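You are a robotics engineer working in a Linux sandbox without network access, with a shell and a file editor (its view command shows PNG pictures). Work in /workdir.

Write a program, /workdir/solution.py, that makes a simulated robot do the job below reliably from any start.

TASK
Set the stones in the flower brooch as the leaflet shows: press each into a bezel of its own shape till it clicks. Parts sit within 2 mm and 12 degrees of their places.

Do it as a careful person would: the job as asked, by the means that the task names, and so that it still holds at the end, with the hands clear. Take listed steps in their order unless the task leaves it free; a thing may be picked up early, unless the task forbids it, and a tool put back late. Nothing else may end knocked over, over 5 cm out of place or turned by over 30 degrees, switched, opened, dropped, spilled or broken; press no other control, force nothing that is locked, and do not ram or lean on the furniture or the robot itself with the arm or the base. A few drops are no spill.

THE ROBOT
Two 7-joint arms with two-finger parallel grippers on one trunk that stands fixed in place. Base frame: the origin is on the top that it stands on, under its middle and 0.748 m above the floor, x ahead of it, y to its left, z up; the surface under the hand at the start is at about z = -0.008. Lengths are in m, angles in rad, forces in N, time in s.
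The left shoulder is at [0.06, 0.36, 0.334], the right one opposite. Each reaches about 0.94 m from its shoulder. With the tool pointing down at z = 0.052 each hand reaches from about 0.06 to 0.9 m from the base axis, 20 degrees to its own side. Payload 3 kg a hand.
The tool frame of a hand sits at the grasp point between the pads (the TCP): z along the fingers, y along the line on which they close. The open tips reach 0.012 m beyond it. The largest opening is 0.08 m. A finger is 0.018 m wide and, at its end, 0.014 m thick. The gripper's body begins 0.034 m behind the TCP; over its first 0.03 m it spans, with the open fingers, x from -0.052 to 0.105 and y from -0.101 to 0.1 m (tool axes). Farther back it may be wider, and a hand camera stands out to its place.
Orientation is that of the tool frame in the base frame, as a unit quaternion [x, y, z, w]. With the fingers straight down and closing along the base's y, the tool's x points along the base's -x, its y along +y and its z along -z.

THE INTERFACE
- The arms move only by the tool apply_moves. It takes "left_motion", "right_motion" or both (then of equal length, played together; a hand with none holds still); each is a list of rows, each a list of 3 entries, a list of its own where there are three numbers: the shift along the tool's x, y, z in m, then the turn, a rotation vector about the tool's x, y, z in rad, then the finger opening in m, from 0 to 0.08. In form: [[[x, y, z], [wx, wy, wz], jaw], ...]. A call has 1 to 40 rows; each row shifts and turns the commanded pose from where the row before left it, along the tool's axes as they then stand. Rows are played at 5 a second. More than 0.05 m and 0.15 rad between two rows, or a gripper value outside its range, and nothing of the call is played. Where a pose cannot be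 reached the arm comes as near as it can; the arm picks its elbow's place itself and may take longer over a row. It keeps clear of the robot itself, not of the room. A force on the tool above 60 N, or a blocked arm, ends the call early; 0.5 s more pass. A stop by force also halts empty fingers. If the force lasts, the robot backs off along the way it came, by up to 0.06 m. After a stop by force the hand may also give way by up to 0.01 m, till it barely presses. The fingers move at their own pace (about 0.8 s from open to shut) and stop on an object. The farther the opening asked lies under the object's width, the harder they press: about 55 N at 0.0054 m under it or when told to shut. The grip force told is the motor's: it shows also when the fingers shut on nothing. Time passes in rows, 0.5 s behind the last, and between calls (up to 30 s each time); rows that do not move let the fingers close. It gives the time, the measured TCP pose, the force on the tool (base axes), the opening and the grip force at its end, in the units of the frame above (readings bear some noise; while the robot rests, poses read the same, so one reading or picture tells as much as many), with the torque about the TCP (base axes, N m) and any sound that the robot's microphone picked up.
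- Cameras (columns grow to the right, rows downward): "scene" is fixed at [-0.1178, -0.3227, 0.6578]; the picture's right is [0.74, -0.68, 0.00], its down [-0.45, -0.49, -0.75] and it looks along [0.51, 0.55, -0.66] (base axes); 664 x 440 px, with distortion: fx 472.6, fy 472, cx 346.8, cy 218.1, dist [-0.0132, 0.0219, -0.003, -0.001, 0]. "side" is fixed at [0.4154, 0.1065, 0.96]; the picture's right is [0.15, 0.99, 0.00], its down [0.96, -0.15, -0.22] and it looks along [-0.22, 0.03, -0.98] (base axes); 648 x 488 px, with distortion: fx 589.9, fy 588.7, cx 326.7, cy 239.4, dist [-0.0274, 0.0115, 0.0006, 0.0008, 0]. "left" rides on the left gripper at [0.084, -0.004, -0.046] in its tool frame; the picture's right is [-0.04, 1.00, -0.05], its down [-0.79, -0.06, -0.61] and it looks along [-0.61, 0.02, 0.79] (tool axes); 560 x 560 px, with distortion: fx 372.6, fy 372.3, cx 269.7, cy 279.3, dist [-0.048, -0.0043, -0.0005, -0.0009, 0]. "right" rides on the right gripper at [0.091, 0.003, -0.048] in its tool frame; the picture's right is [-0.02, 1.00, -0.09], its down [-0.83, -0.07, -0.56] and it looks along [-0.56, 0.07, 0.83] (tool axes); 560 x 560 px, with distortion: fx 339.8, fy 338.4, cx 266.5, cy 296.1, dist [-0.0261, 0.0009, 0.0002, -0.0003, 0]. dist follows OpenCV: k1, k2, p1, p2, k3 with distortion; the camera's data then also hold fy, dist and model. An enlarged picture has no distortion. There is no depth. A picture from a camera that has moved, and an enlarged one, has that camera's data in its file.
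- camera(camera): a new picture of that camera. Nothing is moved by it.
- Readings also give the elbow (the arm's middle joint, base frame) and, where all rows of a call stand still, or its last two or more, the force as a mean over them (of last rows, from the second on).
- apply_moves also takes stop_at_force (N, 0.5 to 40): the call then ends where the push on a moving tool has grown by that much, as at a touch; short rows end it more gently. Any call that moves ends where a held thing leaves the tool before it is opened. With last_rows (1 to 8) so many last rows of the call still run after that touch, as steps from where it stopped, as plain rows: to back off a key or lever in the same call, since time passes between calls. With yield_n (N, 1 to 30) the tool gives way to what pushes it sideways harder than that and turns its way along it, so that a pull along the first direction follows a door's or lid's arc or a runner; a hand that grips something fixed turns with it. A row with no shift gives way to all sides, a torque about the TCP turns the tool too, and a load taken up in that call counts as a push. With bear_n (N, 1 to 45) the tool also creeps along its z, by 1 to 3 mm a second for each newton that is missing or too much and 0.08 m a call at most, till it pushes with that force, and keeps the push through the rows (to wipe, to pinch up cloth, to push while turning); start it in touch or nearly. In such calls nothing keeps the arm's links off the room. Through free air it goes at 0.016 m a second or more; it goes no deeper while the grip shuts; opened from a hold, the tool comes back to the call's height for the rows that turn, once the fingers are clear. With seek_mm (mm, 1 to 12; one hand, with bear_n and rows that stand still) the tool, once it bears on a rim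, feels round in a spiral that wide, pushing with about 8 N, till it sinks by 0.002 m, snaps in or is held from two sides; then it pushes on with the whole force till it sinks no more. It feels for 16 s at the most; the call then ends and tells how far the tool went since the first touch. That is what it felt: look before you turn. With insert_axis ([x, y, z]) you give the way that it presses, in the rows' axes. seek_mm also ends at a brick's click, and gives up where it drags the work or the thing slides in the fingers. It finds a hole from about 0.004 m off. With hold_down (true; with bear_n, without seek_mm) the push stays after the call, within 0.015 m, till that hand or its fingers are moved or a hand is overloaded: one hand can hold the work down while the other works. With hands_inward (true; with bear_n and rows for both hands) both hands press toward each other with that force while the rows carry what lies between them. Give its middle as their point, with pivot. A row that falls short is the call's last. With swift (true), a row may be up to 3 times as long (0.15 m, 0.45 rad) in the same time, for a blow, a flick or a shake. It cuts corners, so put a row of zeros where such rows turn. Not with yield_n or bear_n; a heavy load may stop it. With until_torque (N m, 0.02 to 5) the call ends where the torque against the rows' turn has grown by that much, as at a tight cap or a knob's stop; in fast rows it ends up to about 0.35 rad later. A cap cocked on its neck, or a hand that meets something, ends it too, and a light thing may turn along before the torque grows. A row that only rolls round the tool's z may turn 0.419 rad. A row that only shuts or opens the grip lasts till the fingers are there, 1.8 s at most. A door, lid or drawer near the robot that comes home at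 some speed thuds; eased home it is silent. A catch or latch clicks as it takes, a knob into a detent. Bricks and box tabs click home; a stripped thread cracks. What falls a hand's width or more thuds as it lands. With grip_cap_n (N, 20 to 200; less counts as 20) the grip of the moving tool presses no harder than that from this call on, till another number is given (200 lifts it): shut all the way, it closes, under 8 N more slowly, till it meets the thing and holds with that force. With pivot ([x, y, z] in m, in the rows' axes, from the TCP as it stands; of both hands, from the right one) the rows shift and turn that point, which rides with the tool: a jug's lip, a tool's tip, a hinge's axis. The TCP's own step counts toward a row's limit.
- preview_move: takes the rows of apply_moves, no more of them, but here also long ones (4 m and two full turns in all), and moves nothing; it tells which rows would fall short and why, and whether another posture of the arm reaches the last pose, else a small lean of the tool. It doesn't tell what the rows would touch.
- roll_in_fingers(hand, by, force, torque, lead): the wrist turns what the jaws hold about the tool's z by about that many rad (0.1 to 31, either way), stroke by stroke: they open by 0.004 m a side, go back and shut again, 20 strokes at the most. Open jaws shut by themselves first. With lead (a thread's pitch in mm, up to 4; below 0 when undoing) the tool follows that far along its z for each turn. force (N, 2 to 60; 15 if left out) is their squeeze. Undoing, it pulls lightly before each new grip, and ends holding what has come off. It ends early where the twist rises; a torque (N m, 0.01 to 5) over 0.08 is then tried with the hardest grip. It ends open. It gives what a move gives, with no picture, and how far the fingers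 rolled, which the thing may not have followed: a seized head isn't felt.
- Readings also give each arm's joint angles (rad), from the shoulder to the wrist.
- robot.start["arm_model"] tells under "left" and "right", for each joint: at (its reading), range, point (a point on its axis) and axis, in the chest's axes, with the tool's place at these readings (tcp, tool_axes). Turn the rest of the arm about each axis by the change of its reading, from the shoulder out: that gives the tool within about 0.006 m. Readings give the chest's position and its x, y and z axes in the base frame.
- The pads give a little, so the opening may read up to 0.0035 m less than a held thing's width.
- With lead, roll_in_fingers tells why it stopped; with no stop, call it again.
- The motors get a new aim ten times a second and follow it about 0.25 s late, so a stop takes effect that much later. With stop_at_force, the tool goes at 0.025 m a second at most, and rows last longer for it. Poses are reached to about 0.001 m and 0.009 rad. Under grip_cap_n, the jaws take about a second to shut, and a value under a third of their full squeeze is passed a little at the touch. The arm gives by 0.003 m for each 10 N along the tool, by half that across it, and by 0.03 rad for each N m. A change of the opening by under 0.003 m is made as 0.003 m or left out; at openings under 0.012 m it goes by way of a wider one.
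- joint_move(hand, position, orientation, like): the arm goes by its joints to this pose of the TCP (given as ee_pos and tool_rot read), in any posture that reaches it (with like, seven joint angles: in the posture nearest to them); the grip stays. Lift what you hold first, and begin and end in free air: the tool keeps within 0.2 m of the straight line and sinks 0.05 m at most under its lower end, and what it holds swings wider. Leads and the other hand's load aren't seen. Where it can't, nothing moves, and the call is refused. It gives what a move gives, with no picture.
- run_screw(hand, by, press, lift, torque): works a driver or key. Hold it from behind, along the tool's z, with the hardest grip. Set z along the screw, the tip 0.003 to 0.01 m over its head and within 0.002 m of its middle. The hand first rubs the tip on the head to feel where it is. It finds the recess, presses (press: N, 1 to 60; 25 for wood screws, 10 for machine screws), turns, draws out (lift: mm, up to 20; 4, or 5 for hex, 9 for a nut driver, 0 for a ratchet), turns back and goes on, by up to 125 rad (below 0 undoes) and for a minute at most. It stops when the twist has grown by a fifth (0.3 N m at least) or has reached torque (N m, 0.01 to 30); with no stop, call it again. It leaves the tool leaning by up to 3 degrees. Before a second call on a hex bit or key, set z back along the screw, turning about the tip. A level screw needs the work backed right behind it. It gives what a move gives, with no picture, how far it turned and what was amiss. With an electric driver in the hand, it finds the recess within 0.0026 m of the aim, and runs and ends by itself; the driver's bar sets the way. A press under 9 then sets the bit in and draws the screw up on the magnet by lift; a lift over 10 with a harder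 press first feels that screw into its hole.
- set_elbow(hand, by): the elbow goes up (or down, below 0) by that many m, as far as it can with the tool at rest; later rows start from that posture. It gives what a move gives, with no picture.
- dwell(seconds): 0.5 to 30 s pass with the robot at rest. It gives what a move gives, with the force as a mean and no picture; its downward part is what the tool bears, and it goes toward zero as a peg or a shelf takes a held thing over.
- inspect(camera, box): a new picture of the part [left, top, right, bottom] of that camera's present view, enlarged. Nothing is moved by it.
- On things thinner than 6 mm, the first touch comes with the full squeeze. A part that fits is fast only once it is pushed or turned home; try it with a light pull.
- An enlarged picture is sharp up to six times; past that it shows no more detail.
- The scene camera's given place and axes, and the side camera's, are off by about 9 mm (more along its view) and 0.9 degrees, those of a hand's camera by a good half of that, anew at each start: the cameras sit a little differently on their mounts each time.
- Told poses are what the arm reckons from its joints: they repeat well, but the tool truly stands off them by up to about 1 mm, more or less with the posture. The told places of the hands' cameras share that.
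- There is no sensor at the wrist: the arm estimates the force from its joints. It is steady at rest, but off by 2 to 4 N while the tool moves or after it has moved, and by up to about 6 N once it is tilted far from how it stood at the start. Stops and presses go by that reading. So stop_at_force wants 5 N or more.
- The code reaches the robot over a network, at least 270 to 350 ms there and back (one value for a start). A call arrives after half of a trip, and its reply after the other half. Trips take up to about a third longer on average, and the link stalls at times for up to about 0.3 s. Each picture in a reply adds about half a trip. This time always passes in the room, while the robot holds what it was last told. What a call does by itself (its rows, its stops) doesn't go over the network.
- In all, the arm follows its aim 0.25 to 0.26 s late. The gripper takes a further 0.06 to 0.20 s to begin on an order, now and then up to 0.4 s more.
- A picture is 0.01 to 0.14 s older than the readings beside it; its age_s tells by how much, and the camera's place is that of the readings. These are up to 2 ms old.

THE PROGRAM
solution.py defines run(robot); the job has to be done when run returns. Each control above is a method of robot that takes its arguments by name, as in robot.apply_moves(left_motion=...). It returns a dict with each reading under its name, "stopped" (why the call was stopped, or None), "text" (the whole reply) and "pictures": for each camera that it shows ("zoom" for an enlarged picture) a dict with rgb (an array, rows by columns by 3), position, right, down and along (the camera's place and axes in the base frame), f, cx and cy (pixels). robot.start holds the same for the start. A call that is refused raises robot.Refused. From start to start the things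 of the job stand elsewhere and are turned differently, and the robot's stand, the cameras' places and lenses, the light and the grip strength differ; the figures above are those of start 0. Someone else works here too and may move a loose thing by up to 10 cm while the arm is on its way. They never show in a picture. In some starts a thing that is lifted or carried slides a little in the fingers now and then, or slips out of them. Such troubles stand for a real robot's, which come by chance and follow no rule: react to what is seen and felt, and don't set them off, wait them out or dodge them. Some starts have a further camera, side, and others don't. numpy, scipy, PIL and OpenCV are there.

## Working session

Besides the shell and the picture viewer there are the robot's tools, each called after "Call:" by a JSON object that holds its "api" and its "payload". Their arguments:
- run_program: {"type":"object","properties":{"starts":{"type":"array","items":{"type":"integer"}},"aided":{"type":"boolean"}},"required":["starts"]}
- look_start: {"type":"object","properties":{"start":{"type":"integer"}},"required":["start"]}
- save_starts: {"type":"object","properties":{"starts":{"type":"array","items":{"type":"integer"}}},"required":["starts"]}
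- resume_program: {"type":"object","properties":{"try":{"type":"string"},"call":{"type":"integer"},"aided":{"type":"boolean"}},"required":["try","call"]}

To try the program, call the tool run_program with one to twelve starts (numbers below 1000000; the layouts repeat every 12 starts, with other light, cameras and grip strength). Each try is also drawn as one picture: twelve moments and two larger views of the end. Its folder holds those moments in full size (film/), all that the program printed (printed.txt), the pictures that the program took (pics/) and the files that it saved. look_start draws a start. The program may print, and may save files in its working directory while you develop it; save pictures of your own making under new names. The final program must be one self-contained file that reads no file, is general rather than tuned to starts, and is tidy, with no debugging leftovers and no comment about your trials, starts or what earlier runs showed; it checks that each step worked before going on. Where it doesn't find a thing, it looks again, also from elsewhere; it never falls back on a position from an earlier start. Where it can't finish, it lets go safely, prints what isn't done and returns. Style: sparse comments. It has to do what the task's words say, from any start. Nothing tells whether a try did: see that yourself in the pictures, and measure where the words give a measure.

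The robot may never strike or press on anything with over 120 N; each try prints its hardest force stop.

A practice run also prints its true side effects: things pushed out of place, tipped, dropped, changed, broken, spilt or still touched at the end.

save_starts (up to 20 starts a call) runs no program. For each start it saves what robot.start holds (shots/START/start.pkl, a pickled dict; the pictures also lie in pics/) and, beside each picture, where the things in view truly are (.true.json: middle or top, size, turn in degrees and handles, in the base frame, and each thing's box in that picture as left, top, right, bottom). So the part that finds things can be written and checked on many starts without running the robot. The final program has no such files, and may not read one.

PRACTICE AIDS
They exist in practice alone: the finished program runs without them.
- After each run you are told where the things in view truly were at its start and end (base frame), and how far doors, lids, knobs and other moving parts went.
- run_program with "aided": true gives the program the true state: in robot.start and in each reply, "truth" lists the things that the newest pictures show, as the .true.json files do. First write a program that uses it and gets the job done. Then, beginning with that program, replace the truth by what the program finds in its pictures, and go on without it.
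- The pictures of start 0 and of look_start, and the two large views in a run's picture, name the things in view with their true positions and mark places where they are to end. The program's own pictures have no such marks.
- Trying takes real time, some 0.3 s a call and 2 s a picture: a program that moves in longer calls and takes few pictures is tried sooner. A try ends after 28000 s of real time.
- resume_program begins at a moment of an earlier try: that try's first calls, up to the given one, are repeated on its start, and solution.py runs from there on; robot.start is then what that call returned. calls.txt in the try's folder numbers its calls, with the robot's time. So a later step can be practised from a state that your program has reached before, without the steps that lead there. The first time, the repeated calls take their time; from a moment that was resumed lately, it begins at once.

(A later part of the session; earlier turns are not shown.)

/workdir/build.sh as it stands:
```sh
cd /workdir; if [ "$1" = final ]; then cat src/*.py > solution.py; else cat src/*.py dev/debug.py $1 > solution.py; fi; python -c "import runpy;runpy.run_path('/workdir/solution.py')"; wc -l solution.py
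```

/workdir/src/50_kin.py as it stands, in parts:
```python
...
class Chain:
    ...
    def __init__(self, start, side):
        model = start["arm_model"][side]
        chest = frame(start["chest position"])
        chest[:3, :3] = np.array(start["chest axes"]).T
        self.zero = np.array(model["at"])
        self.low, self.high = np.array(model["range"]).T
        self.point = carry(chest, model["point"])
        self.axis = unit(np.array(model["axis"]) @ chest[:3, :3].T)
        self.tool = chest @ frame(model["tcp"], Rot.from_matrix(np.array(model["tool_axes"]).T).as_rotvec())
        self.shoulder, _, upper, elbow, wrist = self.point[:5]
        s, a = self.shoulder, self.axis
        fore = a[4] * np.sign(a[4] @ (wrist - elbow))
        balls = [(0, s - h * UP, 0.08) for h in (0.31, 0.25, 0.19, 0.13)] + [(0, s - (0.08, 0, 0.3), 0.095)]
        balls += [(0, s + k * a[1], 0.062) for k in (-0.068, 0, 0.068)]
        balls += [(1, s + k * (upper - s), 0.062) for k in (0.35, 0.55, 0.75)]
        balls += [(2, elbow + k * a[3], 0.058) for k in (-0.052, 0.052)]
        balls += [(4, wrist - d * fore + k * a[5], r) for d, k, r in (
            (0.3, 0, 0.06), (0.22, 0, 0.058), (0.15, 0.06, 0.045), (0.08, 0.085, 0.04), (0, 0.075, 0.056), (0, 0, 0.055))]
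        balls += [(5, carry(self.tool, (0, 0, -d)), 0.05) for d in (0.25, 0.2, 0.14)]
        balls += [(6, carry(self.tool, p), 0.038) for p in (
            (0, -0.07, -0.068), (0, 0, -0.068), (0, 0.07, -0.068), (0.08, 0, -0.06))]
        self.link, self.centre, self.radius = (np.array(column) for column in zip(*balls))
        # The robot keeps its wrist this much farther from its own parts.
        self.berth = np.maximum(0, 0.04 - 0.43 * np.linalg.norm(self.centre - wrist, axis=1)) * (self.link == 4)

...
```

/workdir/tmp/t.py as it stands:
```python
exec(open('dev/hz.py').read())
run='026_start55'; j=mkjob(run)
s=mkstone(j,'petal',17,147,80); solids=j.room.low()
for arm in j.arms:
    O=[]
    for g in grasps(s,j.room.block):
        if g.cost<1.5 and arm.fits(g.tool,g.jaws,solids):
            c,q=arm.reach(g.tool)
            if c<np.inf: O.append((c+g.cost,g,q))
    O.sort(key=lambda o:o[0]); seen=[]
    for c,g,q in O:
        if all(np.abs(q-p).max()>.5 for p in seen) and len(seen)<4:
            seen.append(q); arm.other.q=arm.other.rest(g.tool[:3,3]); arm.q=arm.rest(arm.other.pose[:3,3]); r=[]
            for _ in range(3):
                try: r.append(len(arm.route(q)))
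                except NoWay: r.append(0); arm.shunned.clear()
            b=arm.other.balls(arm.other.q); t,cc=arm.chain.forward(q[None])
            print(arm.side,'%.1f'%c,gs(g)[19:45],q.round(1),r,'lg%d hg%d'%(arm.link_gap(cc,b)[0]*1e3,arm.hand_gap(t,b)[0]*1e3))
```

```bash
cd /workdir && cat src/55_room.py src/60_arm.py src/65_grasp.py
```

```text
# ---------------------------------------------------------------- obstacles

def prism(T, outline, top):
    """Bounding planes (normal, offset) of an upright convex prism."""
    n = at_height(outward(outline), 0) @ T[:3, :3].T
    return np.vstack([np.column_stack([n, dot(n, carry(T, at_height(outline, 0)))]), [0, 0, 1, top]])


def hull_of(P):
    hull = cv2.convexHull((P[:, :2] / MM).astype(np.float32))
    return cv2.convexHull(cv2.approxPolyDP(hull, 0.3, True))[:, 0] * MM


def gap_to(planes, P):
    return (P @ planes[:, :3].T - planes[:, 3]).max(-1)


def gap_to_any(solids, P):
    return np.min([gap_to(planes, P) for planes in solids], 0)


def gap_to_balls(balls, P):
    return (cdist(P.reshape(-1, 3), balls[:, :3]) - balls[:, 3]).min(1).reshape(P.shape[:-1])


def box_points(low, high, step=1.0, sides=2):
    """Grid points of a box that lie on at least so many of its sides."""
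    axes = [np.linspace(a, b, int(np.ceil((b - a) / step)) + 1) for a, b in zip(low, high)]
    P = np.stack(np.meshgrid(*axes), -1).reshape(-1, 3)
    return P[(np.isclose(P, low) | np.isclose(P, high)).sum(1) >= sides]


TIP = 0.012
PALM = np.vstack([box_points((-0.022, -0.103, -0.11), (0.022, 0.103, -0.033), 0.02),
                  box_points((-0.052, -0.025, -0.085), (-0.03, 0.025, -0.0465), 0.025)])
CAMERA = box_points((-0.02, -0.013, -0.038), (0.02, 0.013, -0.01), 0.03)
FINGERTIP = box_points((-0.0088, 0, -0.006), (0.0088, 0.014, TIP), 0.003, 1)
FINGER = box_points((-0.0105, 0.008, -0.033), (0.0105, 0.026, -0.007), 0.03)


def both_fingers(P, jaw):
    return [(P + (0, jaw / 2, 0)) * (1, side, 1) for side in (1, -1)]


# Points of the hand, each with the distance from an arm's column at which the robot stops it.
KEEP_OFF = np.array([(0, 0.082, -0.054, 0.128), (0, -0.082, -0.054, 0.128), (0, 0, -0.07, 0.16),
                     (0.098, 0, -0.07, 0.119), (0, 0, -0.156, 0.158), (0, 0, -0.028, 0.124)])
# The trunk's pole as spheres (x, y, z, radius), its foot and bracket, and the plates that the arms stand on.
POLE = np.array([(0.025 - 0.19 * z, 0, z, 0.025) for z in np.arange(0.08, 0.9, 0.025)])
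TRUNK = [prism(np.eye(4), ngon(16, 0.056), 0.06),
         np.vstack([prism(flat(-0.01, 0, 0), rectangle(0.16, 0.05), 0.106), (0, 0, -1, -0.09)])]
PLATES = [prism(flat(0.025, y, 0), rectangle(0.27, 0.21), 0.0) for y in (-0.36, 0.36)]
# Space kept free beyond the right shoulder, and ahead of the work until the leaflets have been measured.
SIDE_WALL = [np.array([[0, 1, 0, -0.51]]), np.array([[0.25, 0.97, 0, -0.48]])]
UNSEEN = [np.array([[-1, 0, 0, -0.66]]), np.array([[-0.88, 0, 0.47, -0.34], [0, 0, 1, 0.28]])]


class Room:
    """What is known of the things on the table."""

    def __init__(self):
        self.block, self.scale, self.table = None, 1.0, 0.0
        self.leaflets, self.other_kit, self.tiara = UNSEEN, [], []
        self.loose, self.seated = [], {}

    @property
    def level(self):
        """Height of the TCP at which a held stone passes over the finished brooch."""
        return self.table + TABLE_DEPTH * self.scale + 0.046

    @property
    def tall(self):
        return TRUNK + SIDE_WALL + self.leaflets + self.tiara

    def grounds(self, margin=0.0):
        top, s = self.block[2, 3], self.scale
        steps = [(BOARD, -MAT_DEPTH), (BLOCK, 0), (BROOCH, RIM)]
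        return ([np.array([[0, 0, 1, self.table]])] + PLATES + self.other_kit
                + [prism(self.block, grown(outline * s, margin), top + z * s) for outline, z in steps])

    def ground_at(self, P):
        tops = [planes[-1, 3] for planes in self.grounds() if gap_to(planes, np.append(P[:2], -1)) < 0]
        return np.append(P[:2], max(tops))

    def hover(self, stone):
        """How far the stone's lowest point is off the ground round its middle; on the brooch, any height goes."""
        if self.on_block(stone.middle):
            return max(0.0, self.block[2, 3] - stone.bottom)
        return min(abs(stone.bottom - self.ground_at(stone.middle[:2] + d)[2]) for d in ngon(4, 5 * MM))

    def admits(self, stone):
        """Whether a loose stone can lie like this: not sunk into the block, nor in a seated one."""
        return (not (self.on_block(stone.middle) and self.hover(stone) > 2 * MM)
                and all(np.linalg.norm(other.middle - stone.middle) > 8 * MM for other in self.seated.values()))

    def low(self, but=None):
        stones = [stone for stone in self.loose if stone.trust > SURE] + list(self.seated.values())
        return self.grounds(1.5 * MM) + [stone.footprint for stone in stones if stone is not but]

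    def move_block(self, block):
        self.seated = {i: stone.within(block @ inv(self.block)) for i, stone in self.seated.items()}
        self.block = block

    def seat(self, i, block=None):
        return (self.block if block is None else block) @ bezel_frame(i, self.scale)

    def empty(self, kind):
        return [i for i, bezel in enumerate(BEZELS) if bezel[0] == kind and i not in self.seated]

    def surplus(self, kind):
        return sum(stone.kind == kind and stone.trust > SURE for stone in self.loose) - len(self.empty(kind))

    def on_block(self, P):
        return self.ground_at(P)[2] > self.block[2, 3] - MM

    def note_stone(self, stone, trust):
        twins = [other for other in self.loose if apart(other.middle, stone.middle) < 0.011]
        if trust >= max([PLAUSIBLE] + [twin.trust for twin in twins]):
            stone.trust = trust
            self.loose = [other for other in self.loose if other not in twins] + [stone]

    def note_leaflets(self, sheets):
        self.leaflets = [] if sheets else UNSEEN
        for T, width in sheets:
            face = T[:3, :3] @ unit((-1, 0, LEAFLET_SLOPE))
            tent = prism(T, rectangle(0.3, width) + (0.147, 0), self.table + LEAFLET_HEIGHT)
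            wall = prism(T, rectangle(0.3, width + 0.1) + (0.365, 0), 2.0)
            self.leaflets += [np.vstack([tent, np.append(face, face @ T[:3, 3] + 2 * MM)]), wall]

    def note_other_kit(self, views):
        """The blue board beside the work: what lies on it belongs to another job."""
        z = self.block[2, 3] - MAT_DEPTH * self.scale
        mat = carry(self.block, along_loop(at_height(grown(BOARD, -0.015), -MAT_DEPTH), 0.01)[0] * self.scale)
        xy = np.vstack([blue_ground(view, mat, z) for view in views])
        if len(xy) > 50:
            centre, (a, b), angle = cv2.minAreaRect(xy.astype(np.float32))
            T = flat(*centre, 0, np.radians(angle))
            if abs(T[:3, 0] @ self.block[:3, 0]) < 0.7:
                T, a, b = T @ flat(0, 0, 0, np.pi / 2), b, a
            near = np.sign(T[:3, 0] @ (self.block[:3, 3] - T[:3, 3]))
            self.other_kit = [prism(T, rectangle(a + 0.004, b + 0.004), z + 0.014)]
            self.tiara = [prism(T, rectangle(0.16, 0.16) + (near * (a / 2 - 0.195), 0), z + 0.07)]


# ---------------------------------------------------------------- one arm

class Setback(Exception):
    """A step did not work out; the job looks again and goes on from what it sees."""


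class NoWay(Setback):
    """The arm did not set out, because no way was found."""


def camera_pose(pic):
    return frame(pic["position"], Rot.from_matrix(np.column_stack([pic["right"], pic["down"], pic["along"]])).as_rotvec())


PARKED = {"left": flat(0.37, 0.73, 0.43, 0.87) @ DOWN, "right": flat(0.48, -0.24, 0.43, 0.28) @ DOWN}
NEAR = 0.02 * UP
CLEARANCE = 6 * MM


class Arm:
    def __init__(self, robot, side, room):
        self.robot, self.side, self.room, self.other = robot, side, room, None
        self.chain = Chain(robot.start, side)
        self.lens = robot.start["pictures"][side]
        self.clicked = False
        self.note(robot.start)
        self.aim, self.jaw = self.pose, 0.08
        self.told = self.mount = inv(self.pose) @ camera_pose(self.lens)
        self.rests = self.chain.postures(PARKED[side], 200)
        self.rests = self.rests[self.link_gap(self.chain.forward(self.rests)[1], POLE) > 0.02]
        self.rest_centres = self.chain.forward(self.rests)[1]
        self.shunned = deque(maxlen=20)
        self.dice = np.random.default_rng(0)

    def note(self, reply):
        position, turn, angles, self.width, force = (reply[f"{self.side}_{name}"] for name in (
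            "ee_pos", "tool_rot", "joint angles", "width", "ft_force"))
        self.pose, self.q, self.force = frame(position, Rot.from_quat(turn).as_rotvec()), np.array(angles), np.array(force)
        self.clicked |= any(sound in str(reply.get("heard")) for sound in ("snap", "click"))
        return not reply.get("stopped") and not any("out of reach" in key for key in reply)

    # -- what is free

    @property
    def hand(self):
        return np.vstack([PALM, carry(self.mount, CAMERA)])

    def balls(self, q):
        """The pole and this arm in the posture q, as obstacles to the other arm."""
        return np.vstack([POLE, np.column_stack([self.chain.forward(q)[1], self.chain.radius])])

    def link_gap(self, centres, balls):
        link, radius = self.chain.link, self.chain.radius
        moving, inner, outer = (link > 0) & (link < 6), link < 2, np.arange(len(link)) >= np.searchsorted(link, 5) - 2
        P = centres[:, moving]
        gap = np.min([gap_to_any(self.room.tall, P), gap_to_balls(balls, P) - self.chain.berth[moving],
                      P[..., 2] - self.room.table - 0.03], 0)
        own = np.linalg.norm(centres[:, outer, None] - centres[:, None, inner], axis=-1) - radius[outer, None] - radius[inner]
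        return np.minimum((gap - radius[moving]).min(1), own.min((1, 2))) - 8 * MM

    def hand_gap(self, tools, balls):
        tools = tools[..., None, :, :]
        P = apply(tools, np.vstack([self.hand, box_points((-0.01, -0.028, 0.015), (0.01, 0.028, 0.015))]))
        keep = apply(tools, KEEP_OFF[:, :3])
        x, y, _ = np.abs(self.chain.shoulder)
        columns = np.hypot(keep[..., 0] - x, np.abs(keep[..., 1]) - y) - KEEP_OFF[:, 3] + 4 * MM
        return np.min([gap.min(-1) for gap in (gap_to_any(self.room.tall, P), gap_to_balls(balls, P) - 6 * MM, columns)], 0)

    def fits(self, T, jaws, solids):
        """Whether the hand at T, with each of these openings, is clear of the solids and of the leaflets."""
        tips = carry(T, np.vstack([P for jaw in jaws for P in both_fingers(FINGERTIP, jaw)]))
        close = [planes for planes in solids + self.room.tall if gap_to(planes, T[:3, 3]) < 0.06]
        if close and gap_to_any(close, tips).min() < 0.3 * MM:
            return False
        return gap_to_any(solids, carry(T, np.vstack([self.hand, *both_fingers(FINGER, max(jaws))]))).min() > 2 * MM

    def rest(self, work):
        """The parked posture that leaves the other arm most room over the point work."""
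        column = np.array([(*work[:2], z, 0) for z in (0.2, 0.27, 0.34, 0.41, 0.5)])
        space = (gap_to_balls(column, self.rest_centres) - self.chain.radius).min(1)
        return self.rests[np.argmin(self.chain.strain(self.rests) - 60 * np.minimum(space, 0.13)
                                    + 2 * (np.abs(self.rests - self.q).max(1) > 0.1))]

    def free_postures(self, T, balls):
        """The postures that reach T clear of everything, and how awkward and cramped each is."""
        gap = self.hand_gap(T, balls)
        Q = self.chain.postures(T) if gap > CLEARANCE else np.zeros((0, 7))
        for q in self.shunned:
            Q = Q[np.abs(Q - q).max(1) > 0.15]
        if not len(Q):
            return Q, np.zeros(0)
        spare = np.minimum(gap, self.link_gap(self.chain.forward(Q)[1], balls)) - CLEARANCE
        return Q[spare > 0], self.chain.strain(Q[spare > 0]) + 2 * np.exp(-spare[spare > 0] / CLEARANCE)

    def above(self, T):
        return shifted(T, max(0.0, self.room.level - T[2, 3]) * UP)

    def reach(self, T):
        """Cost of working at T, and the posture above it from which to come down; infinite where that can't be."""
        balls = self.other.balls(self.other.rest(T[:3, 3]))
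        low, low_cost = high, high_cost = self.free_postures(T, balls)
        if len(low) and T[2, 3] < self.room.level:
            high, high_cost = self.free_postures(self.above(T), balls)
        if not len(high):
            return np.inf, None
        change = cdist(high, low, "chebyshev")
        cost = np.where(change < 0.6, low_cost + 2 * change, np.inf).min(1) + 0.15 * np.abs(high - self.q).sum(1) + 0.3 * high_cost
        return cost.min(), high[cost.argmin()]

    def route(self, goal):
        """Postures that lead to goal by straight joint moves, high enough and clear of everything."""
        balls = self.other.balls(self.other.q)

        def gaps(Q):
            tools, centres = self.chain.forward(Q)
            return tools[:, :3, 3], np.array([self.link_gap(centres, balls).min(), self.hand_gap(tools, balls).min(),
                                              tools[:, 2, 3].min() - self.room.level + 0.012])

        def free(a, b):
            p, gap = gaps(np.linspace(a, b, 3 + int(np.abs(b - a).max() / 0.04)))
            return ((gap > least).all() and np.linalg.norm(p - np.linspace(p[0], p[-1], len(p)), axis=1).max() < 0.15
                    and p[:, 2].min() > min(p[0, 2], p[-1, 2]) - 0.035)

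        ends, least = gaps(np.array([self.q, goal]))
        least = np.minimum(least - 3 * MM, (0.01, 0.01, CLEARANCE))
        if free(self.q, goal):
            return [goal]
        onward, backward = [[self.q]], [[goal]]
        for spread in np.linspace(0.01, 1, 400):
            t = np.clip(self.dice.normal(0.5, 0.15 + 2 * spread), 0, 1)
            blend = self.q + t * (goal - self.q) + self.dice.normal(0, 0.4 * spread, 7)
            T = self.chain.forward(blend)[0]
            T[:3, 3] = ends[0] + t * (ends[1] - ends[0]) + self.dice.uniform((-0.2, -0.2, 0), (0.2, 0.2, 0.35)) * spread ** 0.7
            Q, _ = self.free_postures(T, balls)
            if len(Q):
                via = Q[np.abs(Q - blend).sum(1).argmin()]
                head, tail = (next((path + [via] for path in tree[:1] + tree[1:][-5:] if free(path[-1], via)), None)
                              for tree in (onward, backward))
                if head and tail:
                    path = head + tail[-2::-1]
                    for i in range(len(path) - 2, 0, -1):
                        if free(path[i - 1], path[i + 1]):
                            del path[i]
                    return path[1:]
                onward += [head] if head else []
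                backward += [tail] if tail else []
        self.shunned.append(goal)
        raise NoWay("no clear way for the arm")

    # -- moving

    def slide(self, T, step=0.01, **options):
        """Moves the tool on a straight line; tells whether it got there."""
        shift, turn = T[:3, 3] - self.aim[:3, 3], rotvec(inv(self.aim) @ T)
        n = int(np.clip(np.ceil(max(np.linalg.norm(shift) / step, np.linalg.norm(turn) / 0.1)), 1, 40))
        rows = [[(shift / n @ (self.aim @ frame(w=turn * i / n))[:3, :3]).tolist(), (turn / n).tolist(), self.jaw]
                for i in range(n)]
        arrived = self.note(self.robot.apply_moves(**{f"{self.side}_motion": rows}, **options))
        self.aim = T if arrived else shifted(T, self.pose[:3, 3] - T[:3, 3])
        return arrived

    def creep(self, T, force):
        """Slides slowly till the measured pose is at T; tells whether nothing was in the way."""
        for _ in range(2):
            astray = np.linalg.norm(self.pose[:3, 3] - T[:3, 3]) > 0.4 * MM
            if astray and not self.slide(shifted(T, self.aim[:3, 3] - self.pose[:3, 3]), 3 * MM, stop_at_force=force):
                return False
        return True

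    def grip(self, jaw):
        if abs(jaw - self.jaw) > 0.5 * MM:
            self.jaw = float(jaw)
            self.slide(self.aim)

    def jump(self, T, q):
        try:
            arrived = self.note(self.robot.joint_move(hand=self.side, position=T[:3, 3].tolist(), like=q.tolist(),
                                                      orientation=Rot.from_matrix(T[:3, :3]).as_quat().tolist()))
        except self.robot.Refused as refusal:
            self.shunned.append(q)
            raise NoWay(f"a move was refused: {refusal}")
        self.aim = T if arrived else self.pose
        if not arrived:
            raise Setback("a move was cut short")

    def nudge(self, T):
        """A short move through free air that keeps the posture."""
        Q = self.chain.postures(T, 400)
        change = np.abs(Q - self.q).max(1, initial=0)
        if len(Q) and change.min() < 0.7:
            with suppress(NoWay):
                return self.jump(T, Q[change.argmin()])
        if not self.slide(T, stop_at_force=10):
            raise Setback("a short move was cut short")

    def rise(self):
        if self.aim[2, 3] < self.room.level - 2 * MM:
            top = self.above(self.aim)
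            self.slide(shifted(self.aim, np.minimum(NEAR, top[2, 3] - self.aim[2, 3])))
            if self.aim[2, 3] < self.room.level - 2 * MM:
                try:
                    self.nudge(top)
                except Setback:
                    self.slide(top)

    def follow(self, T, q):
        self.rise()
        for _ in range(4):
            for via in self.route(q)[:-1]:
                self.jump(self.chain.forward(via)[0], via)
                if np.abs(self.q - via).max() > 0.25:
                    break
            else:
                return self.jump(T, q)
        raise Setback("the arm keeps taking another posture")

    def park(self, work):
        q = self.rest(work)
        while np.abs(q - self.q).max() > 0.15:
            try:
                return self.follow(PARKED[self.side], q)
            except NoWay:
                if self.aim[2, 3] > 0.35 or not self.slide(shifted(self.aim, 0.1 * UP), stop_at_force=10):
                    raise

    def travel(self, T):
        """Goes to T, or to the travelling height above it, once the other arm has made room."""
        work = T[:3, 3]
        try:
            self.other.park(work)
        except NoWay:
            self.park(self.other.pose[:3, 3])
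            self.other.park(work)
        for attempt in range(5):
            with suppress(NoWay):
                if attempt == 2:
                    self.park(self.other.pose[:3, 3])
                cost, q = self.reach(T)
                if cost == np.inf:
                    break
                return self.follow(self.above(T), q)
        raise Setback("a pose is out of reach")

    # -- looking

    def point_camera(self, eye, target, yaw=0.0):
        """Brings the camera as near to eye as it can, looking at target."""
        home = unit((self.chain.shoulder + (0.3, 0, 0) - eye) * (1, 1, 0))
        for pull, lift, turn in sorted(product(np.arange(0, 0.3, 0.04), (0, 0.06, 0.15), (0, 0.5, -0.5, 1, -1)),
                                       key=lambda o: o[0] + o[1] + 0.1 * abs(o[2])):
            place = eye + pull * home + lift * UP
            T = flat(0, 0, 0, yaw + turn) @ DOWN
            T = frame(w=Rot.align_vectors([unit(target - place)], [(T @ self.mount)[:3, 2]])[0].as_rotvec()) @ T
            T = shifted(T, place - (T @ self.mount)[:3, 3])
            if self.reach(T)[0] < 8:
                return self.travel(T)
        raise Setback("no place to look from")

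    def look(self, point=None, radius=0.0):
        """A picture of what lies within radius of point, or of all that the camera sees."""
        size = np.array(self.lens["rgb"].shape[1::-1])
        box = np.append((0, 0), size)
        if point is not None:
            x, y, depth = carry(inv(self.pose @ self.mount), point)
            zoom = self.lens["f"] / max(depth, 0.02)
            half = int(np.clip(radius * zoom, size.min() / 12, size.min() / 2))
            middle = np.clip(np.round([x * zoom + self.lens["cx"], y * zoom + self.lens["cy"]]), half, size - half)
            box = np.append(middle - half, middle + half)
        pic = self.robot.inspect(camera=self.side, box=box.astype(int).tolist())["pictures"]["zoom"]
        view = View(pic, camera_pose(pic) @ inv(self.told), self.mount, self.width)
        if self.mount is not self.told:
            for part in both_fingers(FINGERTIP * 1.05, self.width - 0.6 * MM) + both_fingers(FINGER * (1, 1.2, 1), self.width - 4 * MM):
                view.hide(carry(view.tool, part))
        return view

    def look_at_fingers(self):
        views = []
        for jaw, places, radius in ((0.05, (-0.03, 0.03), 0.024), (0.02, (0,), 0.032)):
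            self.grip(jaw)
            views += [self.look(carry(self.pose, (0, y, 0.002)), radius) for y in places]
        return views


# ---------------------------------------------------------------- ways to hold a stone

PLAY = 6 * MM
# Ever rougher grasps for a stone in a tight place: how far out on the pads it may sit, lift and sweeps (mm).
LAST_RESORTS = [(7, 0, [0]), (7, 2, [0]), (7, 0, [12, -12, 24, -24]), (14, 0, [10, -10, 24, -24]), (14, 3, [0, 10, -10])]


class Grasp(namedtuple("Grasp", "cost tool width square low sweep", defaults=[0.0])):
    @property
    def jaws(self):
        """The openings that the fingers pass, the widest first."""
        return np.linspace(min(0.08, self.width + PLAY + 2 * abs(self.sweep)), self.width, 3 if self.sweep else 2)

    def aside(self, sweep, lift):
        """The same grasp, higher and off centre: one finger sweeps the stone to the middle as it closes."""
        return self._replace(tool=shifted(self.tool @ frame((0, sweep, 0)), lift * UP), square=False, sweep=sweep)


def contacts(P, d):
    """Where jaws that close along d meet the points P: the two spots, width, skew, and whether they meet two faces."""
    span = P @ d
    a, b = P[span > span.max() - 0.3 * MM], P[span < span.min() + 0.3 * MM]
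    skew = np.arccos(min(1, unit(a.mean(0) - b.mean(0)) @ d))
    return (a.mean(0), b.mean(0)), np.ptp(span), skew, min(len(a), len(b)) > 1 and skew < 0.1


def pinches(stone, block):
    """Ways to close the fingers on a stone: cost, direction, the two spots that they touch and the width."""
    R = stone.pose[:3, :3]
    girdle = carry(stone.pose, at_height(OUTLINE[stone.kind] * stone.scale, (4.0 + 1.55 * np.cos(stone.tilt)) * MM))
    first = np.arctan2(R[2, 0], -R[2, 1]) if np.sin(stone.tilt) > 0.2 else 0.0
    half_turn = at_height(ngon(24, 1), 0)[:12]
    for d in carry(flat(0, 0, 0, first), half_turn) @ R.T:
        spots, width, skew, faces = contacts(girdle, d)
        yield 0.0 if faces else 0.3 + 5 * skew + 2 * (skew > 0.3), d, spots, width
    depth = SOLID[stone.kind][:, 2].max() * stone.scale
    yield 0.5, R[:, 2], carry(stone.pose, [0 * UP, depth * UP]), depth
    for d in half_turn @ block[:3, :3].T:
        spots, width, skew, _ = contacts(stone.corners, d)
        yield 3 + 5 * skew, d, spots, width


def grasps(stone, block, spread=7 * MM):
    """Tool poses that hold the stone; a square one leaves its foot free and level, ready for the bezel."""
    for (cost, across, (a, b), width), side, roll in product(pinches(stone, block), (1, -1), (0, 0.17, -0.17)):
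        y = unit(side * across + roll * UP)
        if abs(y[2]) > 0.25:
            continue
        x = unit(np.cross(UP, y))
        plumb = frame((a + b) / 2)
        plumb[:3, :3] = np.column_stack([x, y, np.cross(x, y)])
        stagger, _, drop = np.abs((a - b) / 2 @ plumb[:3, :3])
        tips = box_points((-0.0088, -width / 2 - 0.017, TIP), (0.0088, width / 2 + 0.017, TIP))
        for lean, offset in product(np.radians([0, 10, -10, 20, -20, 26, 30, 33, -30, -40, -46, -50, -53]),
                                    np.array([0, 3, -3, 6.5, -6.5]) * MM):
            along = 6.5 * MM * np.sin(lean) + offset
            if abs(along) > 7 * MM or abs(offset) + stagger > spread or (roll and (offset or abs(lean) > 0.4)):
                continue
            depth = 0.6 * stagger * abs(np.sin(lean)) + drop * np.cos(lean) - 10.3 * MM
            T = plumb @ frame(w=(0, -lean, 0)) @ frame((-along, 0, depth))
            lift = max(0.0, stone.bottom + 0.7 * MM - carry(T, tips)[:, 2].min())
            if lift * np.cos(lean) + abs(roll) * width / 2 < 2 * MM:
                square = cost == lean == roll == 0 and abs(offset) < 4 * MM and stone.tilt < 0.1
                loose_bite = (100 + 600 * (drop > MM)) * lift
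                yield Grasp(cost + 0.6 * abs(lean) + 8 * abs(roll) + 3 * abs(y[2]) + 200 * abs(offset) + loose_bite,
                            shifted(T, lift * UP), width, square, min(a[2], b[2]) < stone.bottom + 3 * MM)


LEANS = np.array([DOWN @ frame(w=(0, -lean, 0)) for lean in np.radians(np.arange(-56, 39, 2))])


def landings(arm, held):
    """Ways to let go of a held stone over the origin, with their cost: upright is best, then on its side."""
    up = LEANS[:, 2, :3]
    bottom, tips, hand = ((up @ P.T).min(1) for P in (held.corners, FINGERTIP, arm.hand))
    lift = np.max([0.3 * MM - bottom, 0.8 * MM - tips, 2.5 * MM - hand], 0)
    tilt = np.degrees(np.arccos(np.clip(up @ held.pose[:3, 2], -1, 1)))
    on_end = up @ held.middle - bottom > 8.5 * MM * held.scale
    cost = np.min([tilt / 40 + (tilt / 35) ** 4, 6 + ((tilt - 88) / 8) ** 2 + 10 * on_end, 12 + (180 - tilt) / 20], 0)
    cost += ((lift + bottom) / (3.5 * MM)) ** 2
    return [(cost[i], shifted(LEANS[i], np.append(-carry(LEANS[i], held.middle)[:2], lift[i]))) for i in np.argsort(cost)[:4]]


def seatings(room, arm, held, width):
    """Ways to bring a squarely held stone into an empty bezel: cost, bezel and the turn within it."""
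    ways, solids, count = [], room.low(), SYMMETRY[held.kind]
    for i, k in product(room.empty(held.kind), range(0, count, 2 if count > 12 else 1)):
        turn = flat(0, 0, 0, k * 2 * np.pi / count)
        T = room.seat(i) @ turn @ inv(held.pose)
        if arm.fits(T, (width - 2 * MM, width + 4 * MM), solids):
            ways.append((arm.reach(T)[0], i, turn))
    return [way for way in ways if way[0] < np.inf]
```

```bash
cd /workdir && sed -i 's/np.maximum(0, 0.04 - 0.43 \* np.linalg.norm(self.centre - wrist, axis=1))/np.maximum(0, 0.027 - 0.28 * np.linalg.norm(self.centre - wrist, axis=1))/' src/50_kin.py && sh build.sh && cat dev/hz.py && time python tmp/t.py
```

```text
1747 solution.py
import sys; sys.path.insert(0,'/workdir/dev')
from rv import *
class FR:
    Refused=RuntimeError
def mkjob(run):
    n=int(run.split('start')[1]); r=FR(); r.start=pickle.load(open('/workdir/shots/%d/start.pkl'%(n%12),'rb'))
    j=Job(r); v,j.right.mount,j.left.mount=pickle.load(open('/workdir/runs/%s/room.pkl'%run,'rb')); vars(j.room).update(v)
    for a in j.arms: a.q=a.rest(OVERVIEWS[0]); a.pose=a.aim=PARKED[a.side]
    return j
def mkstone(j,kind,x,y,yaw,rest=0):
    s=j.room.scale; R=RESTS[kind][rest]
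    return Stone(kind,flat(*j.room.ground_at(np.array([x,y])*1e-3),np.radians(yaw))@shifted(R,R[:3,3]*(s-1)),s)
def gs(g): T=g.tool; return '%s yaw%.0f lean%.0f roll%.0f w%.1f c%.1f %s sw%.0f'%((T[:3,3]*1e3).round(1),np.degrees(np.arctan2(-T[0,1],T[1,1])),-np.degrees(np.arcsin(T[2,0])),np.degrees(np.arcsin(T[2,1])),g.width*1e3,g.cost,g.square,g.sweep*1e3)
left 18.8  yaw65 lean-10 roll0 w13.9 [ 2.1  0.  -0.1  2.9  2.4 -0.   0.7] [0, 0, 0] lg29 hg10
left 23.7  yaw-85 lean10 roll0 w13.9 [ 2.7  0.1 -0.7  2.9  2.7 -0.  -2.2] [6, 5, 6] lg7 hg7
real	0m47.599s
user	0m47.560s
sys	0m0.240s
```

```bash
cd /workdir && cat src/70_job.py
```

```text
# ---------------------------------------------------------------- the job

OVERVIEWS = np.array([(0.3, 0.14, 0.55), (0.3, -0.05, 0.55), (0.28, 0.3, 0.45), (0.35, -0.25, 0.55)])
SURVEY_EYES = np.array([(0, -0.08, 0.5), (0.06, 0.08, 0.45), (-0.08, 0, 0.45), (0.05, -0.2, 0.45)])


class Job:
    def __init__(self, robot):
        self.room = Room()
        self.right, self.left = self.arms = [Arm(robot, side, self.room) for side in ("right", "left")]
        self.right.other, self.left.other = self.left, self.right
        self.holder = self.held = self.grasp = None
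        self.ready, self.stale, self.surveys, self.letdowns = False, True, 0, []
        self.mishaps = (Setback, robot.Refused)
        self.dice = np.random.default_rng(0)

    # -- getting to know the place

    def prepare(self):
        room, right, left = self.room, self.right, self.left
        for arm in self.arms:
            arm.slide(shifted(arm.aim, max(0, 0.38 - arm.aim[2, 3]) * UP), 0.04)
        for arm in (left, right):
            arm.park(OVERVIEWS[0])
            arm.mount = arm.told
            fingers = arm.look_at_fingers()
            arm.mount, share = mount_from_fingers(fingers, arm.told)
            if share < 0.5:
                raise Setback("a hand camera could not be calibrated")
        block, scale = self.find_block(0.02)
        views = [right.look(block[:3, 3], 0.11)]
        block = facing(views[0], block, scale)
        _, room.block, room.scale, _ = fit_mount(fingers, views, right.told, block, scale, right.mount)
        ahead = self.look_ahead()
        self.note_surroundings(ahead)
        for side in (1, -1):
            right.point_camera(carry(block, (side * 0.11, -0.03, 0.17)), block[:3, 3], yaw_of(block) + np.pi / 2 + side * 1.3)
            views.append(right.look(block[:3, 3], 0.1))
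        right.mount, room.block, room.scale, share = fit_mount(fingers, views, right.told, room.block, room.scale, right.mount)
        if share < 0.6:
            raise Setback("the brooch's block could not be measured")
        room.table = room.block[2, 3] - TABLE_DEPTH * room.scale
        for view in ahead:
            view.cam = view.tool @ right.mount
        self.note_surroundings(ahead)
        self.ready = True

    def find_block(self, z):
        self.right.grip(0.08)
        for eye in OVERVIEWS:
            self.right.point_camera(eye, eye * (1, 1, 0) + (0.07, 0, 0))
            found = spot_block(self.right.look(), z)
            if found:
                return found
        raise Setback("the brooch is not in sight")

    def look_ahead(self):
        views = []
        for y in self.room.block[1, 3] + np.array([-0.3, -0.14, 0.03]):
            self.right.point_camera(np.array([0.3, y, 0.52]), np.array([0.5, y, 0]))
            views.append(self.right.look())
        return views

    def note_surroundings(self, views):
        points = np.vstack([stereo_points(views[i - 1], view) for i, view in enumerate(views)])
        self.room.note_leaflets(find_leaflets(points, self.room.table))
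        self.room.note_other_kit(views[:1])

    def track_block(self, view, reach):
        """The block's pose as the view shows it, or None where it isn't near its last place."""
        room = self.room
        for stone in room.seated.values():
            view.hide(stone.corners)

        def place(x, _):
            return scaled(inv(view.cam) @ room.block @ frame(x[:3], x[3:]), room.scale)

        sigma, far = [5 * MM, 5 * MM, 0.7 * MM, 0.002, 0.002, 0.05], max(21, reach * view.px_per_m(room.block[:3, 3]))
        x, share = best_fit((fit_edges([view], lambda *_: BLOCK_EDGES, place, sigma, [*first, 5, 3, 2])
                             for first in ([8], [], [far, 14, 8], [18, 12, 8])), 0.9)
        if share < 0.5:
            return None
        seen = room.block @ frame(x[:3], x[3:])
        room.move_block(flat(*seen[:2, 3], room.block[2, 3], yaw_of(seen)))
        return seen

    def survey(self, kind):
        """Looks the table over for loose stones, each time from another place."""
        room, arm = self.room, self.right
        thorough = self.surveys > 0
        centre = carry(room.block, (0, 0.02, 0)) * (1, 1, 0)
        eye = centre + SURVEY_EYES[self.surveys % len(SURVEY_EYES)]
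        self.surveys += 1
        arm.rise()
        arm.grip(0.08)
        arm.point_camera(eye, centre + (0.05, 0, 0))
        brooch = arm.look(room.block[:3, 3], 0.12)
        if self.track_block(brooch, 0.02) is None:
            block, _ = self.find_block(room.block[2, 3])
            room.move_block(block @ flat(0, 0, 0, np.pi * (block[:3, 0] @ room.block[:3, 0] < 0)))
            self.note_surroundings(self.look_ahead())
            raise Setback("the board has moved")
        spots = []
        for x, y in product((-0.22, -0.03, 0.16), (-0.315, -0.105, 0.105, 0.315) if thorough else (-0.21, 0, 0.21)):
            view = arm.look(centre + (x, y, 0), 0.125)
            spots += [(strength, self.ground_seen(view, uv)) for strength, uv in specks(view, room.table) if view.sees(uv, 12)]
        earlier, room.loose, visited = room.loose, [], []

        def note(stone, trust):
            stone.tries = max([old.tries for old in earlier if apart(old.middle, stone.middle) < 0.011], default=0)
            room.note_stone(stone, trust - 0.15 * sum(apart(stone.middle, p) < 0.011 for p in self.letdowns))

        for strength, spot in sorted(spots, key=lambda pair: -pair[0]):
            if strength < (0.12 if thorough else 0.2) or len(visited) > 60 or min(map(room.surplus, OUTLINE)) >= int(thorough):
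                break
            known = visited + [stone.middle for stone in room.loose]
            if self.may_hold_stone(spot, brooch.eye) and all(apart(spot, p) > 0.012 for p in known):
                visited.append(spot)
                stone = recognise([arm.look(spot, 0.03)], spot, 0.011, room.scale)[0]
                note(stone, stone.merit)
        doubtful = sorted((stone for stone in room.loose if stone.trust <= SURE), key=lambda stone: -stone.trust)
        room.loose = [stone for stone in room.loose if stone not in doubtful[3:]]
        strength, spot = tinted_spot(brooch, room, kind, self.letdowns)
        if room.surplus(kind) < 0 and (thorough or strength > 0.085):
            note(Stone(kind, flat(*spot), room.scale), SURE + strength - 0.085)
        self.stale = False

    def ground_seen(self, view, uv):
        """The ground under a stone that shows at the pixel uv."""
        room = self.room
        for z in (room.block[2, 3], room.block[2, 3] - MAT_DEPTH * room.scale, room.table):
            spot = room.ground_at(view.on_plane(uv, z + 5 * MM))
            if spot[2] > z - MM:
                return spot

    def may_hold_stone(self, spot, eye):
        room = self.room
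        ray = spot + np.outer((0.01, 0.04, 0.08, 0.14, 0.2), unit(eye - spot))
        return (not room.on_block(spot) and spot[0] > -0.1
                and gap_to_any(room.tall + room.other_kit, np.vstack([ray, spot - MM * UP])).min() > 0
                and gap_to_balls(self.left.balls(self.left.q), ray).min() > -0.01)

    # -- one stone

    def viewpoint(self, stone, views):
        """An arm and a tool pose for a close, unhindered look, from another side than the views so far."""
        solids, level = self.room.low(but=stone), self.room.level
        best = (np.inf, None, None)
        stands = ((0, 0, 0), (0.05, 0, 1.0), (-0.06, 0.03, 1.0), (0.06, 0.08, 2.0), (-0.13, 0.08, 2.5))
        for arm, (ahead, lift, cost), yaw in product(self.arms, stands, np.radians(np.arange(0, 360, 30))):
            T = flat(*stone.middle[:2], level + lift, yaw + stone.tries) @ DOWN @ flat(-ahead, 0, 0)
            sight = unit((T @ arm.mount)[:3, 3] - stone.middle)
            cost += 2 * (arm is self.left) + self.dice.uniform(0, 0.5 * stone.tries)
            cost += 3 * (gap_to_any(solids, stone.corners[::3, None] + np.outer((0.008, 0.014, 0.024), sight)).min() < -MM)
            if cost + 0.5 < best[0] and all(sight @ unit(view.eye - stone.middle) < 0.77 for view in views):
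                best = min(best, (cost + arm.reach(T)[0], arm, T), key=lambda option: option[0])
        if best[0] == np.inf:
            raise Setback("no place to look at a stone from")
        return best[1:]

    def examine(self, stone, kind):
        """Finds the stone's kind and pose from two close views."""
        room, views = self.room, []
        try:
            for _ in range(2):
                arm, T = self.viewpoint(stone, views)
                arm.travel(T)
                arm.grip(0.05)
                views.append(arm.look(stone.middle, 0.032))
        except Setback:
            stone.tries += 1
            if stone.trust > SURE:
                raise
        room.loose.remove(stone)
        seen = identify(views, np.append(stone.middle[:2], stone.bottom), kind, room) if len(views) == 2 else None
        if not seen or seen.quality < 0.5:
            self.letdowns.append(stone.middle)
            self.stale = stone.trust > SURE
            raise Setback("no stone shows where one was expected")
        seen.tries = stone.tries
        room.note_stone(seen, CHECKED)
        return seen

    def choose_grasp(self, stone, due):
        """An arm and a grasp: one that can go straight to the bezel, or else the best for laying the stone down anew."""
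        solids, block = self.room.low(but=stone), self.room.block

        def cheapest(choices, onward):
            best = (np.inf, None, None)
            options = [(cost + 2 * (arm is self.left) + self.dice.uniform(0, 0.3 * stone.tries), arm, grasp)
                       for (cost, grasp), arm in product(choices, self.arms)]
            for cost, arm, grasp in sorted(options, key=lambda option: option[0]):
                if cost + 0.7 < best[0] and arm.fits(grasp.tool, grasp.jaws, solids):
                    cost += arm.reach(grasp.tool)[0]
                    if cost + 0.3 < best[0]:
                        best = min(best, (cost + onward(arm, grasp), arm, grasp), key=lambda option: option[0])
            return best

        def seating(arm, grasp):
            return min([way[0] for way in seatings(self.room, arm, stone.within(inv(grasp.tool)), grasp.width)], default=np.inf)

        best = cheapest([(grasp.cost, grasp) for grasp in grasps(stone, block) if grasp.square and due], seating)
        if best[0] >= 10 + 3 * stone.tries:
            for spread, lift, sweeps in LAST_RESORTS:
                rated = [(grasp.cost + landings(self.right, stone.within(inv(grasp.tool)))[0][0], grasp)
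                         for grasp in grasps(stone, block, spread * MM)]
                best = cheapest([(cost + 0.05 * abs(sweep), grasp.aside(sweep * MM, lift * MM))
                                 for (cost, grasp), sweep in product(rated, sweeps)], lambda arm, grasp: 0)
                if best[0] < np.inf:
                    break
        return best[1:]

    def pick(self, arm, stone, grasp):
        arm.travel(grasp.tool)
        arm.grip(grasp.jaws[0])
        arm.nudge(shifted(grasp.tool, NEAR))
        seen = stone.fitted([arm.look(stone.middle, 0.028)], [3 * MM, 3 * MM, 0.3 * MM, 0.01, 0.01, 0.05], 4 * MM)
        T = grasp.tool
        if seen.quality > 0.4:
            T = shifted(T, (seen.middle - stone.middle) * (1, 1, 0))
        elif stone.tries < 2:
            raise Setback("the stone is no longer under the hand")
        arm.creep(T, 8)
        if np.linalg.norm(arm.pose[:3, 3] - T[:3, 3]) > 2 * MM:
            raise Setback("the fingers did not get round the stone")
        if grasp.low:
            # The fingertips have to be on the ground, or they would ride up on the stone's point.
            arm.slide(shifted(arm.aim, -5 * MM * UP), 0.6 * MM, stop_at_force=5)
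        arm.grip(0)
        if not 6 * MM < arm.width < grasp.width + 2 * MM:
            arm.grip(grasp.width + PLAY)
            raise Setback("the fingers did not close on the stone")
        if abs(arm.width - grasp.width + 1.5 * MM) > 2.5 * MM:
            grasp = grasp._replace(square=False)
        self.room.loose.remove(stone)
        short = (T[:3, 3] - arm.pose[:3, 3]) @ T[:3, :3] * (1, 0, 1) + (0, grasp.sweep, 0)
        self.holder, self.held, self.grasp = arm, stone.within(frame(short) @ inv(grasp.tool)), grasp
        self.held.tries = stone.tries
        arm.rise()
        self.check_hold()

    def check_hold(self):
        if self.holder.width < 5 * MM:
            self.let_go(0)
            raise Setback("the stone slipped out of the fingers")

    def let_go(self, jaw):
        """Opens to jaw and counts the stone as lying below."""
        arm, stone = self.holder, self.held.within(self.holder.pose)
        stone = stone.moved((self.room.ground_at(stone.middle)[2] - stone.bottom) * UP)
        stone.tries = self.held.tries
        self.room.note_stone(stone, CHECKED)
        self.holder = self.held = None
        arm.grip(jaw)

    def free_spots(self):
        """Places on the mat where a stone can be taken from all sides, the best first."""
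        room, s = self.room, self.room.scale
        spots = carry(room.block, box_points((-0.175, -0.06, -MAT_DEPTH), (0.175, 0.1, -MAT_DEPTH), 0.015, 0) * s)
        space = np.minimum(gap_to_any([planes for planes in room.low() if planes[-1, 3] > spots[0, 2] + MM], spots), 0.05)
        inset = np.minimum(-gap_to(prism(room.block, BOARD * s, 1), spots), 0.04)
        headroom = np.minimum(gap_to_any(room.leaflets, spots + 0.06 * UP), 0.13)
        right, left = (np.linalg.norm((spots - arm.chain.shoulder)[:, :2], axis=1) for arm in self.arms)
        merit = 3 * space + 2 * inset + headroom - np.maximum(right, 0.62) + np.minimum(left, 0.3)
        chosen = []
        for spot in spots[np.argsort(-merit)]:
            if all(np.linalg.norm(spot - other) > 0.03 for other in chosen):
                chosen.append(spot)
        return chosen[:12]

    def lay_down(self):
        """Lays the held stone on a free spot, turned as far upright as the hand can."""
        arm, solids = self.holder, self.room.low()
        best = (np.inf, None)
        for (cost, T), (rank, spot) in product(landings(arm, self.held), enumerate(self.free_spots())):
            for yaw in np.radians(np.arange(0, 360, 20)):
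                place = flat(*spot, yaw) @ T
                if cost + 0.3 * rank + 0.7 < best[0] and arm.fits(place, (self.grasp.width + 2 * PLAY,), solids):
                    best = min(best, (cost + 0.3 * rank + arm.reach(place)[0], place), key=lambda option: option[0])
        self.set_down(self.grasp.tool if best[0] == np.inf else best[1])

    def set_down(self, T):
        arm = self.holder
        arm.travel(T)
        arm.nudge(shifted(T, NEAR))
        self.check_hold()
        arm.slide(shifted(T, arm.aim[:3, 3] - arm.pose[:3, 3]), 3 * MM, stop_at_force=6)
        self.let_go(self.grasp.width + PLAY)
        arm.rise()

    def press(self):
        """Brings the held stone over a bezel, lines it up by sight and presses it home."""
        room, arm, held = self.room, self.holder, self.held
        ways = seatings(room, arm, held, self.grasp.width)
        if not ways:
            raise Setback("no bezel is in reach")
        _, i, turn = min(ways, key=lambda way: way[0] + self.dice.uniform(0, held.tries - 1))
        T = room.seat(i) @ turn @ inv(held.pose)
        arm.travel(T)
        for attempt in range(4):
            self.check_hold()
            arm.nudge(shifted(T, 0.013 * UP))
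            T = self.line_up(i, turn)
            if self.push_home(T, attempt):
                break
        else:
            self.stale = True
            raise Setback("the stone did not click into its bezel")
        self.holder = self.held = None
        room.seated[i] = Stone(held.kind, room.seat(i) @ turn, room.scale)
        self.surveys = 0
        arm.grip(self.grasp.width + 4 * MM)
        arm.rise()

    def line_up(self, i, turn):
        """The tool pose that puts the held stone, as it now sits in the fingers, into bezel i."""
        arm = self.holder
        expected = self.held.within(arm.pose)
        wide, close = arm.look(), arm.look(expected.middle, 0.022)
        self.check_hold()
        expected = self.held.within(close.tool)
        stone = in_fingers(expected, close)
        wide.hide(stone.corners)
        block = self.track_block(wide, 6 * MM)
        if block is None:
            self.stale = True
            raise Setback("the brooch is not where it was")
        slid = np.linalg.norm(stone.middle - expected.middle)
        if stone.quality < 0.55 - 0.1 * self.held.tries or stone.tilt > 0.14 or slid > 2.8 * MM:
            raise Setback("the stone has shifted in the fingers")
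        seat = self.room.seat(i, block) @ turn
        twist = wrap(yaw_of(seat) - yaw_of(stone.pose))
        return flat(*seat[:3, 3], twist * (abs(twist) > 0.02)) @ frame(-stone.pose[:3, 3]) @ shifted(arm.aim, close.tool[:3, 3] - arm.aim[:3, 3])

    def push_home(self, T, attempt):
        """Presses ever harder till the stone clicks. Without a click, a light pull tells whether it is fast."""
        arm = self.holder
        arm.clicked = False
        over = shifted(T, 5 * MM * UP) @ flat((0, 1.2, -1.2, 0)[attempt] * MM, 0, 0)
        if arm.creep(over, 10):
            arm.slide(shifted(arm.aim, -0.012 * UP), 0.8 * MM, stop_at_force=6 + attempt)
        if arm.pose[2, 3] > over[2, 3] - 0.5 * MM:
            return False
        touch = shifted(arm.aim, (arm.pose[2, 3] - arm.aim[2, 3]) * UP)
        # For each newton the arm yields upward and a little away from its shoulder.
        give = 0.42 * MM * (UP + 0.27 * unit((T[:3, 3] - arm.chain.shoulder) * (1, 1, 0)))
        for force in (12, 20, 28, 37, 47):
            if arm.clicked or not arm.slide(shifted(touch, -force * give), 1.5 * MM) or apart(arm.pose[:3, 3], T[:3, 3]) > 3.5 * MM:
                break
        arm.slide(shifted(arm.aim, arm.pose[:3, 3] - arm.aim[:3, 3]), 4 * MM)
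        return arm.clicked or not arm.slide(shifted(arm.aim, 8 * MM * UP), MM, stop_at_force=8)

    # -- all of them

    def candidate(self, kind):
        """The most promising stone of this kind; failing that, after a fresh survey, anything that could be one."""
        room = self.room
        stones = [stone for stone in room.loose if stone.kind == kind and stone.trust > SURE]
        if stones or not self.surveys:
            return max(stones, key=lambda stone: stone.trust + 0.4 * room.on_block(stone.middle) - 0.1 * stone.tries, default=None)
        stones = [stone for stone in room.loose if stone.trust <= SURE or (stone.trust < CHECKED and room.surplus(stone.kind) > 0)]
        return min(stones, key=lambda stone: abs(stone.trust - SURE) + 0.1 * (stone.tries + (stone.kind != kind)), default=None)

    def advance(self, kind):
        """Takes one step toward setting a stone of this kind."""
        room = self.room
        if not self.ready:
            return self.prepare()
        if self.held:
            self.check_hold()
            return self.lay_down()
        stone = self.candidate(kind)
        if self.stale or not stone:
            return self.survey(kind)
        stone = self.examine(stone, kind)
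        if stone.kind != kind:
            return
        arm, grasp = self.choose_grasp(stone, not room.on_block(stone.middle))
        stone.tries += 1
        neighbours = [other for other in room.loose if other.trust > SURE and 0 < apart(other.middle, stone.middle) < 0.045]
        if not grasp and neighbours:
            stone = min(neighbours, key=lambda other: apart(other.middle, stone.middle) + other.tries)
            stone = self.examine(stone, stone.kind)
            arm, grasp = self.choose_grasp(stone, False)
            stone.tries += 1
        if not grasp:
            raise Setback("the stone can't be taken where it lies")
        self.pick(arm, stone, grasp)
        if grasp.square:
            self.press()

    def work(self):
        for kind, *_ in BEZELS:
            count = len(self.room.seated)
            for _ in range(40):
                try:
                    self.advance(kind)
                except self.mishaps as setback:
                    print(f"{kind}: {setback}")
                if len(self.room.seated) > count:
                    break
            else:
                return

    def finish(self):
        for arm in self.arms:
            try:
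                if arm is self.holder:
                    arm.slide(shifted(arm.aim, (self.room.table - arm.aim[2, 3]) * UP), 3 * MM, stop_at_force=6)
                    self.let_go(self.grasp.width + PLAY)
                arm.park(OVERVIEWS[0])
            except self.mishaps as setback:
                print(f"{arm.side} arm not parked: {setback}")
        missing = [bezel[0] for i, bezel in enumerate(BEZELS) if i not in self.room.seated]
        print("not set: " + ", ".join(missing) if missing else "all stones are set")


def run(robot):
    job = Job(robot)
    try:
        job.work()
    finally:
        job.finish()
```

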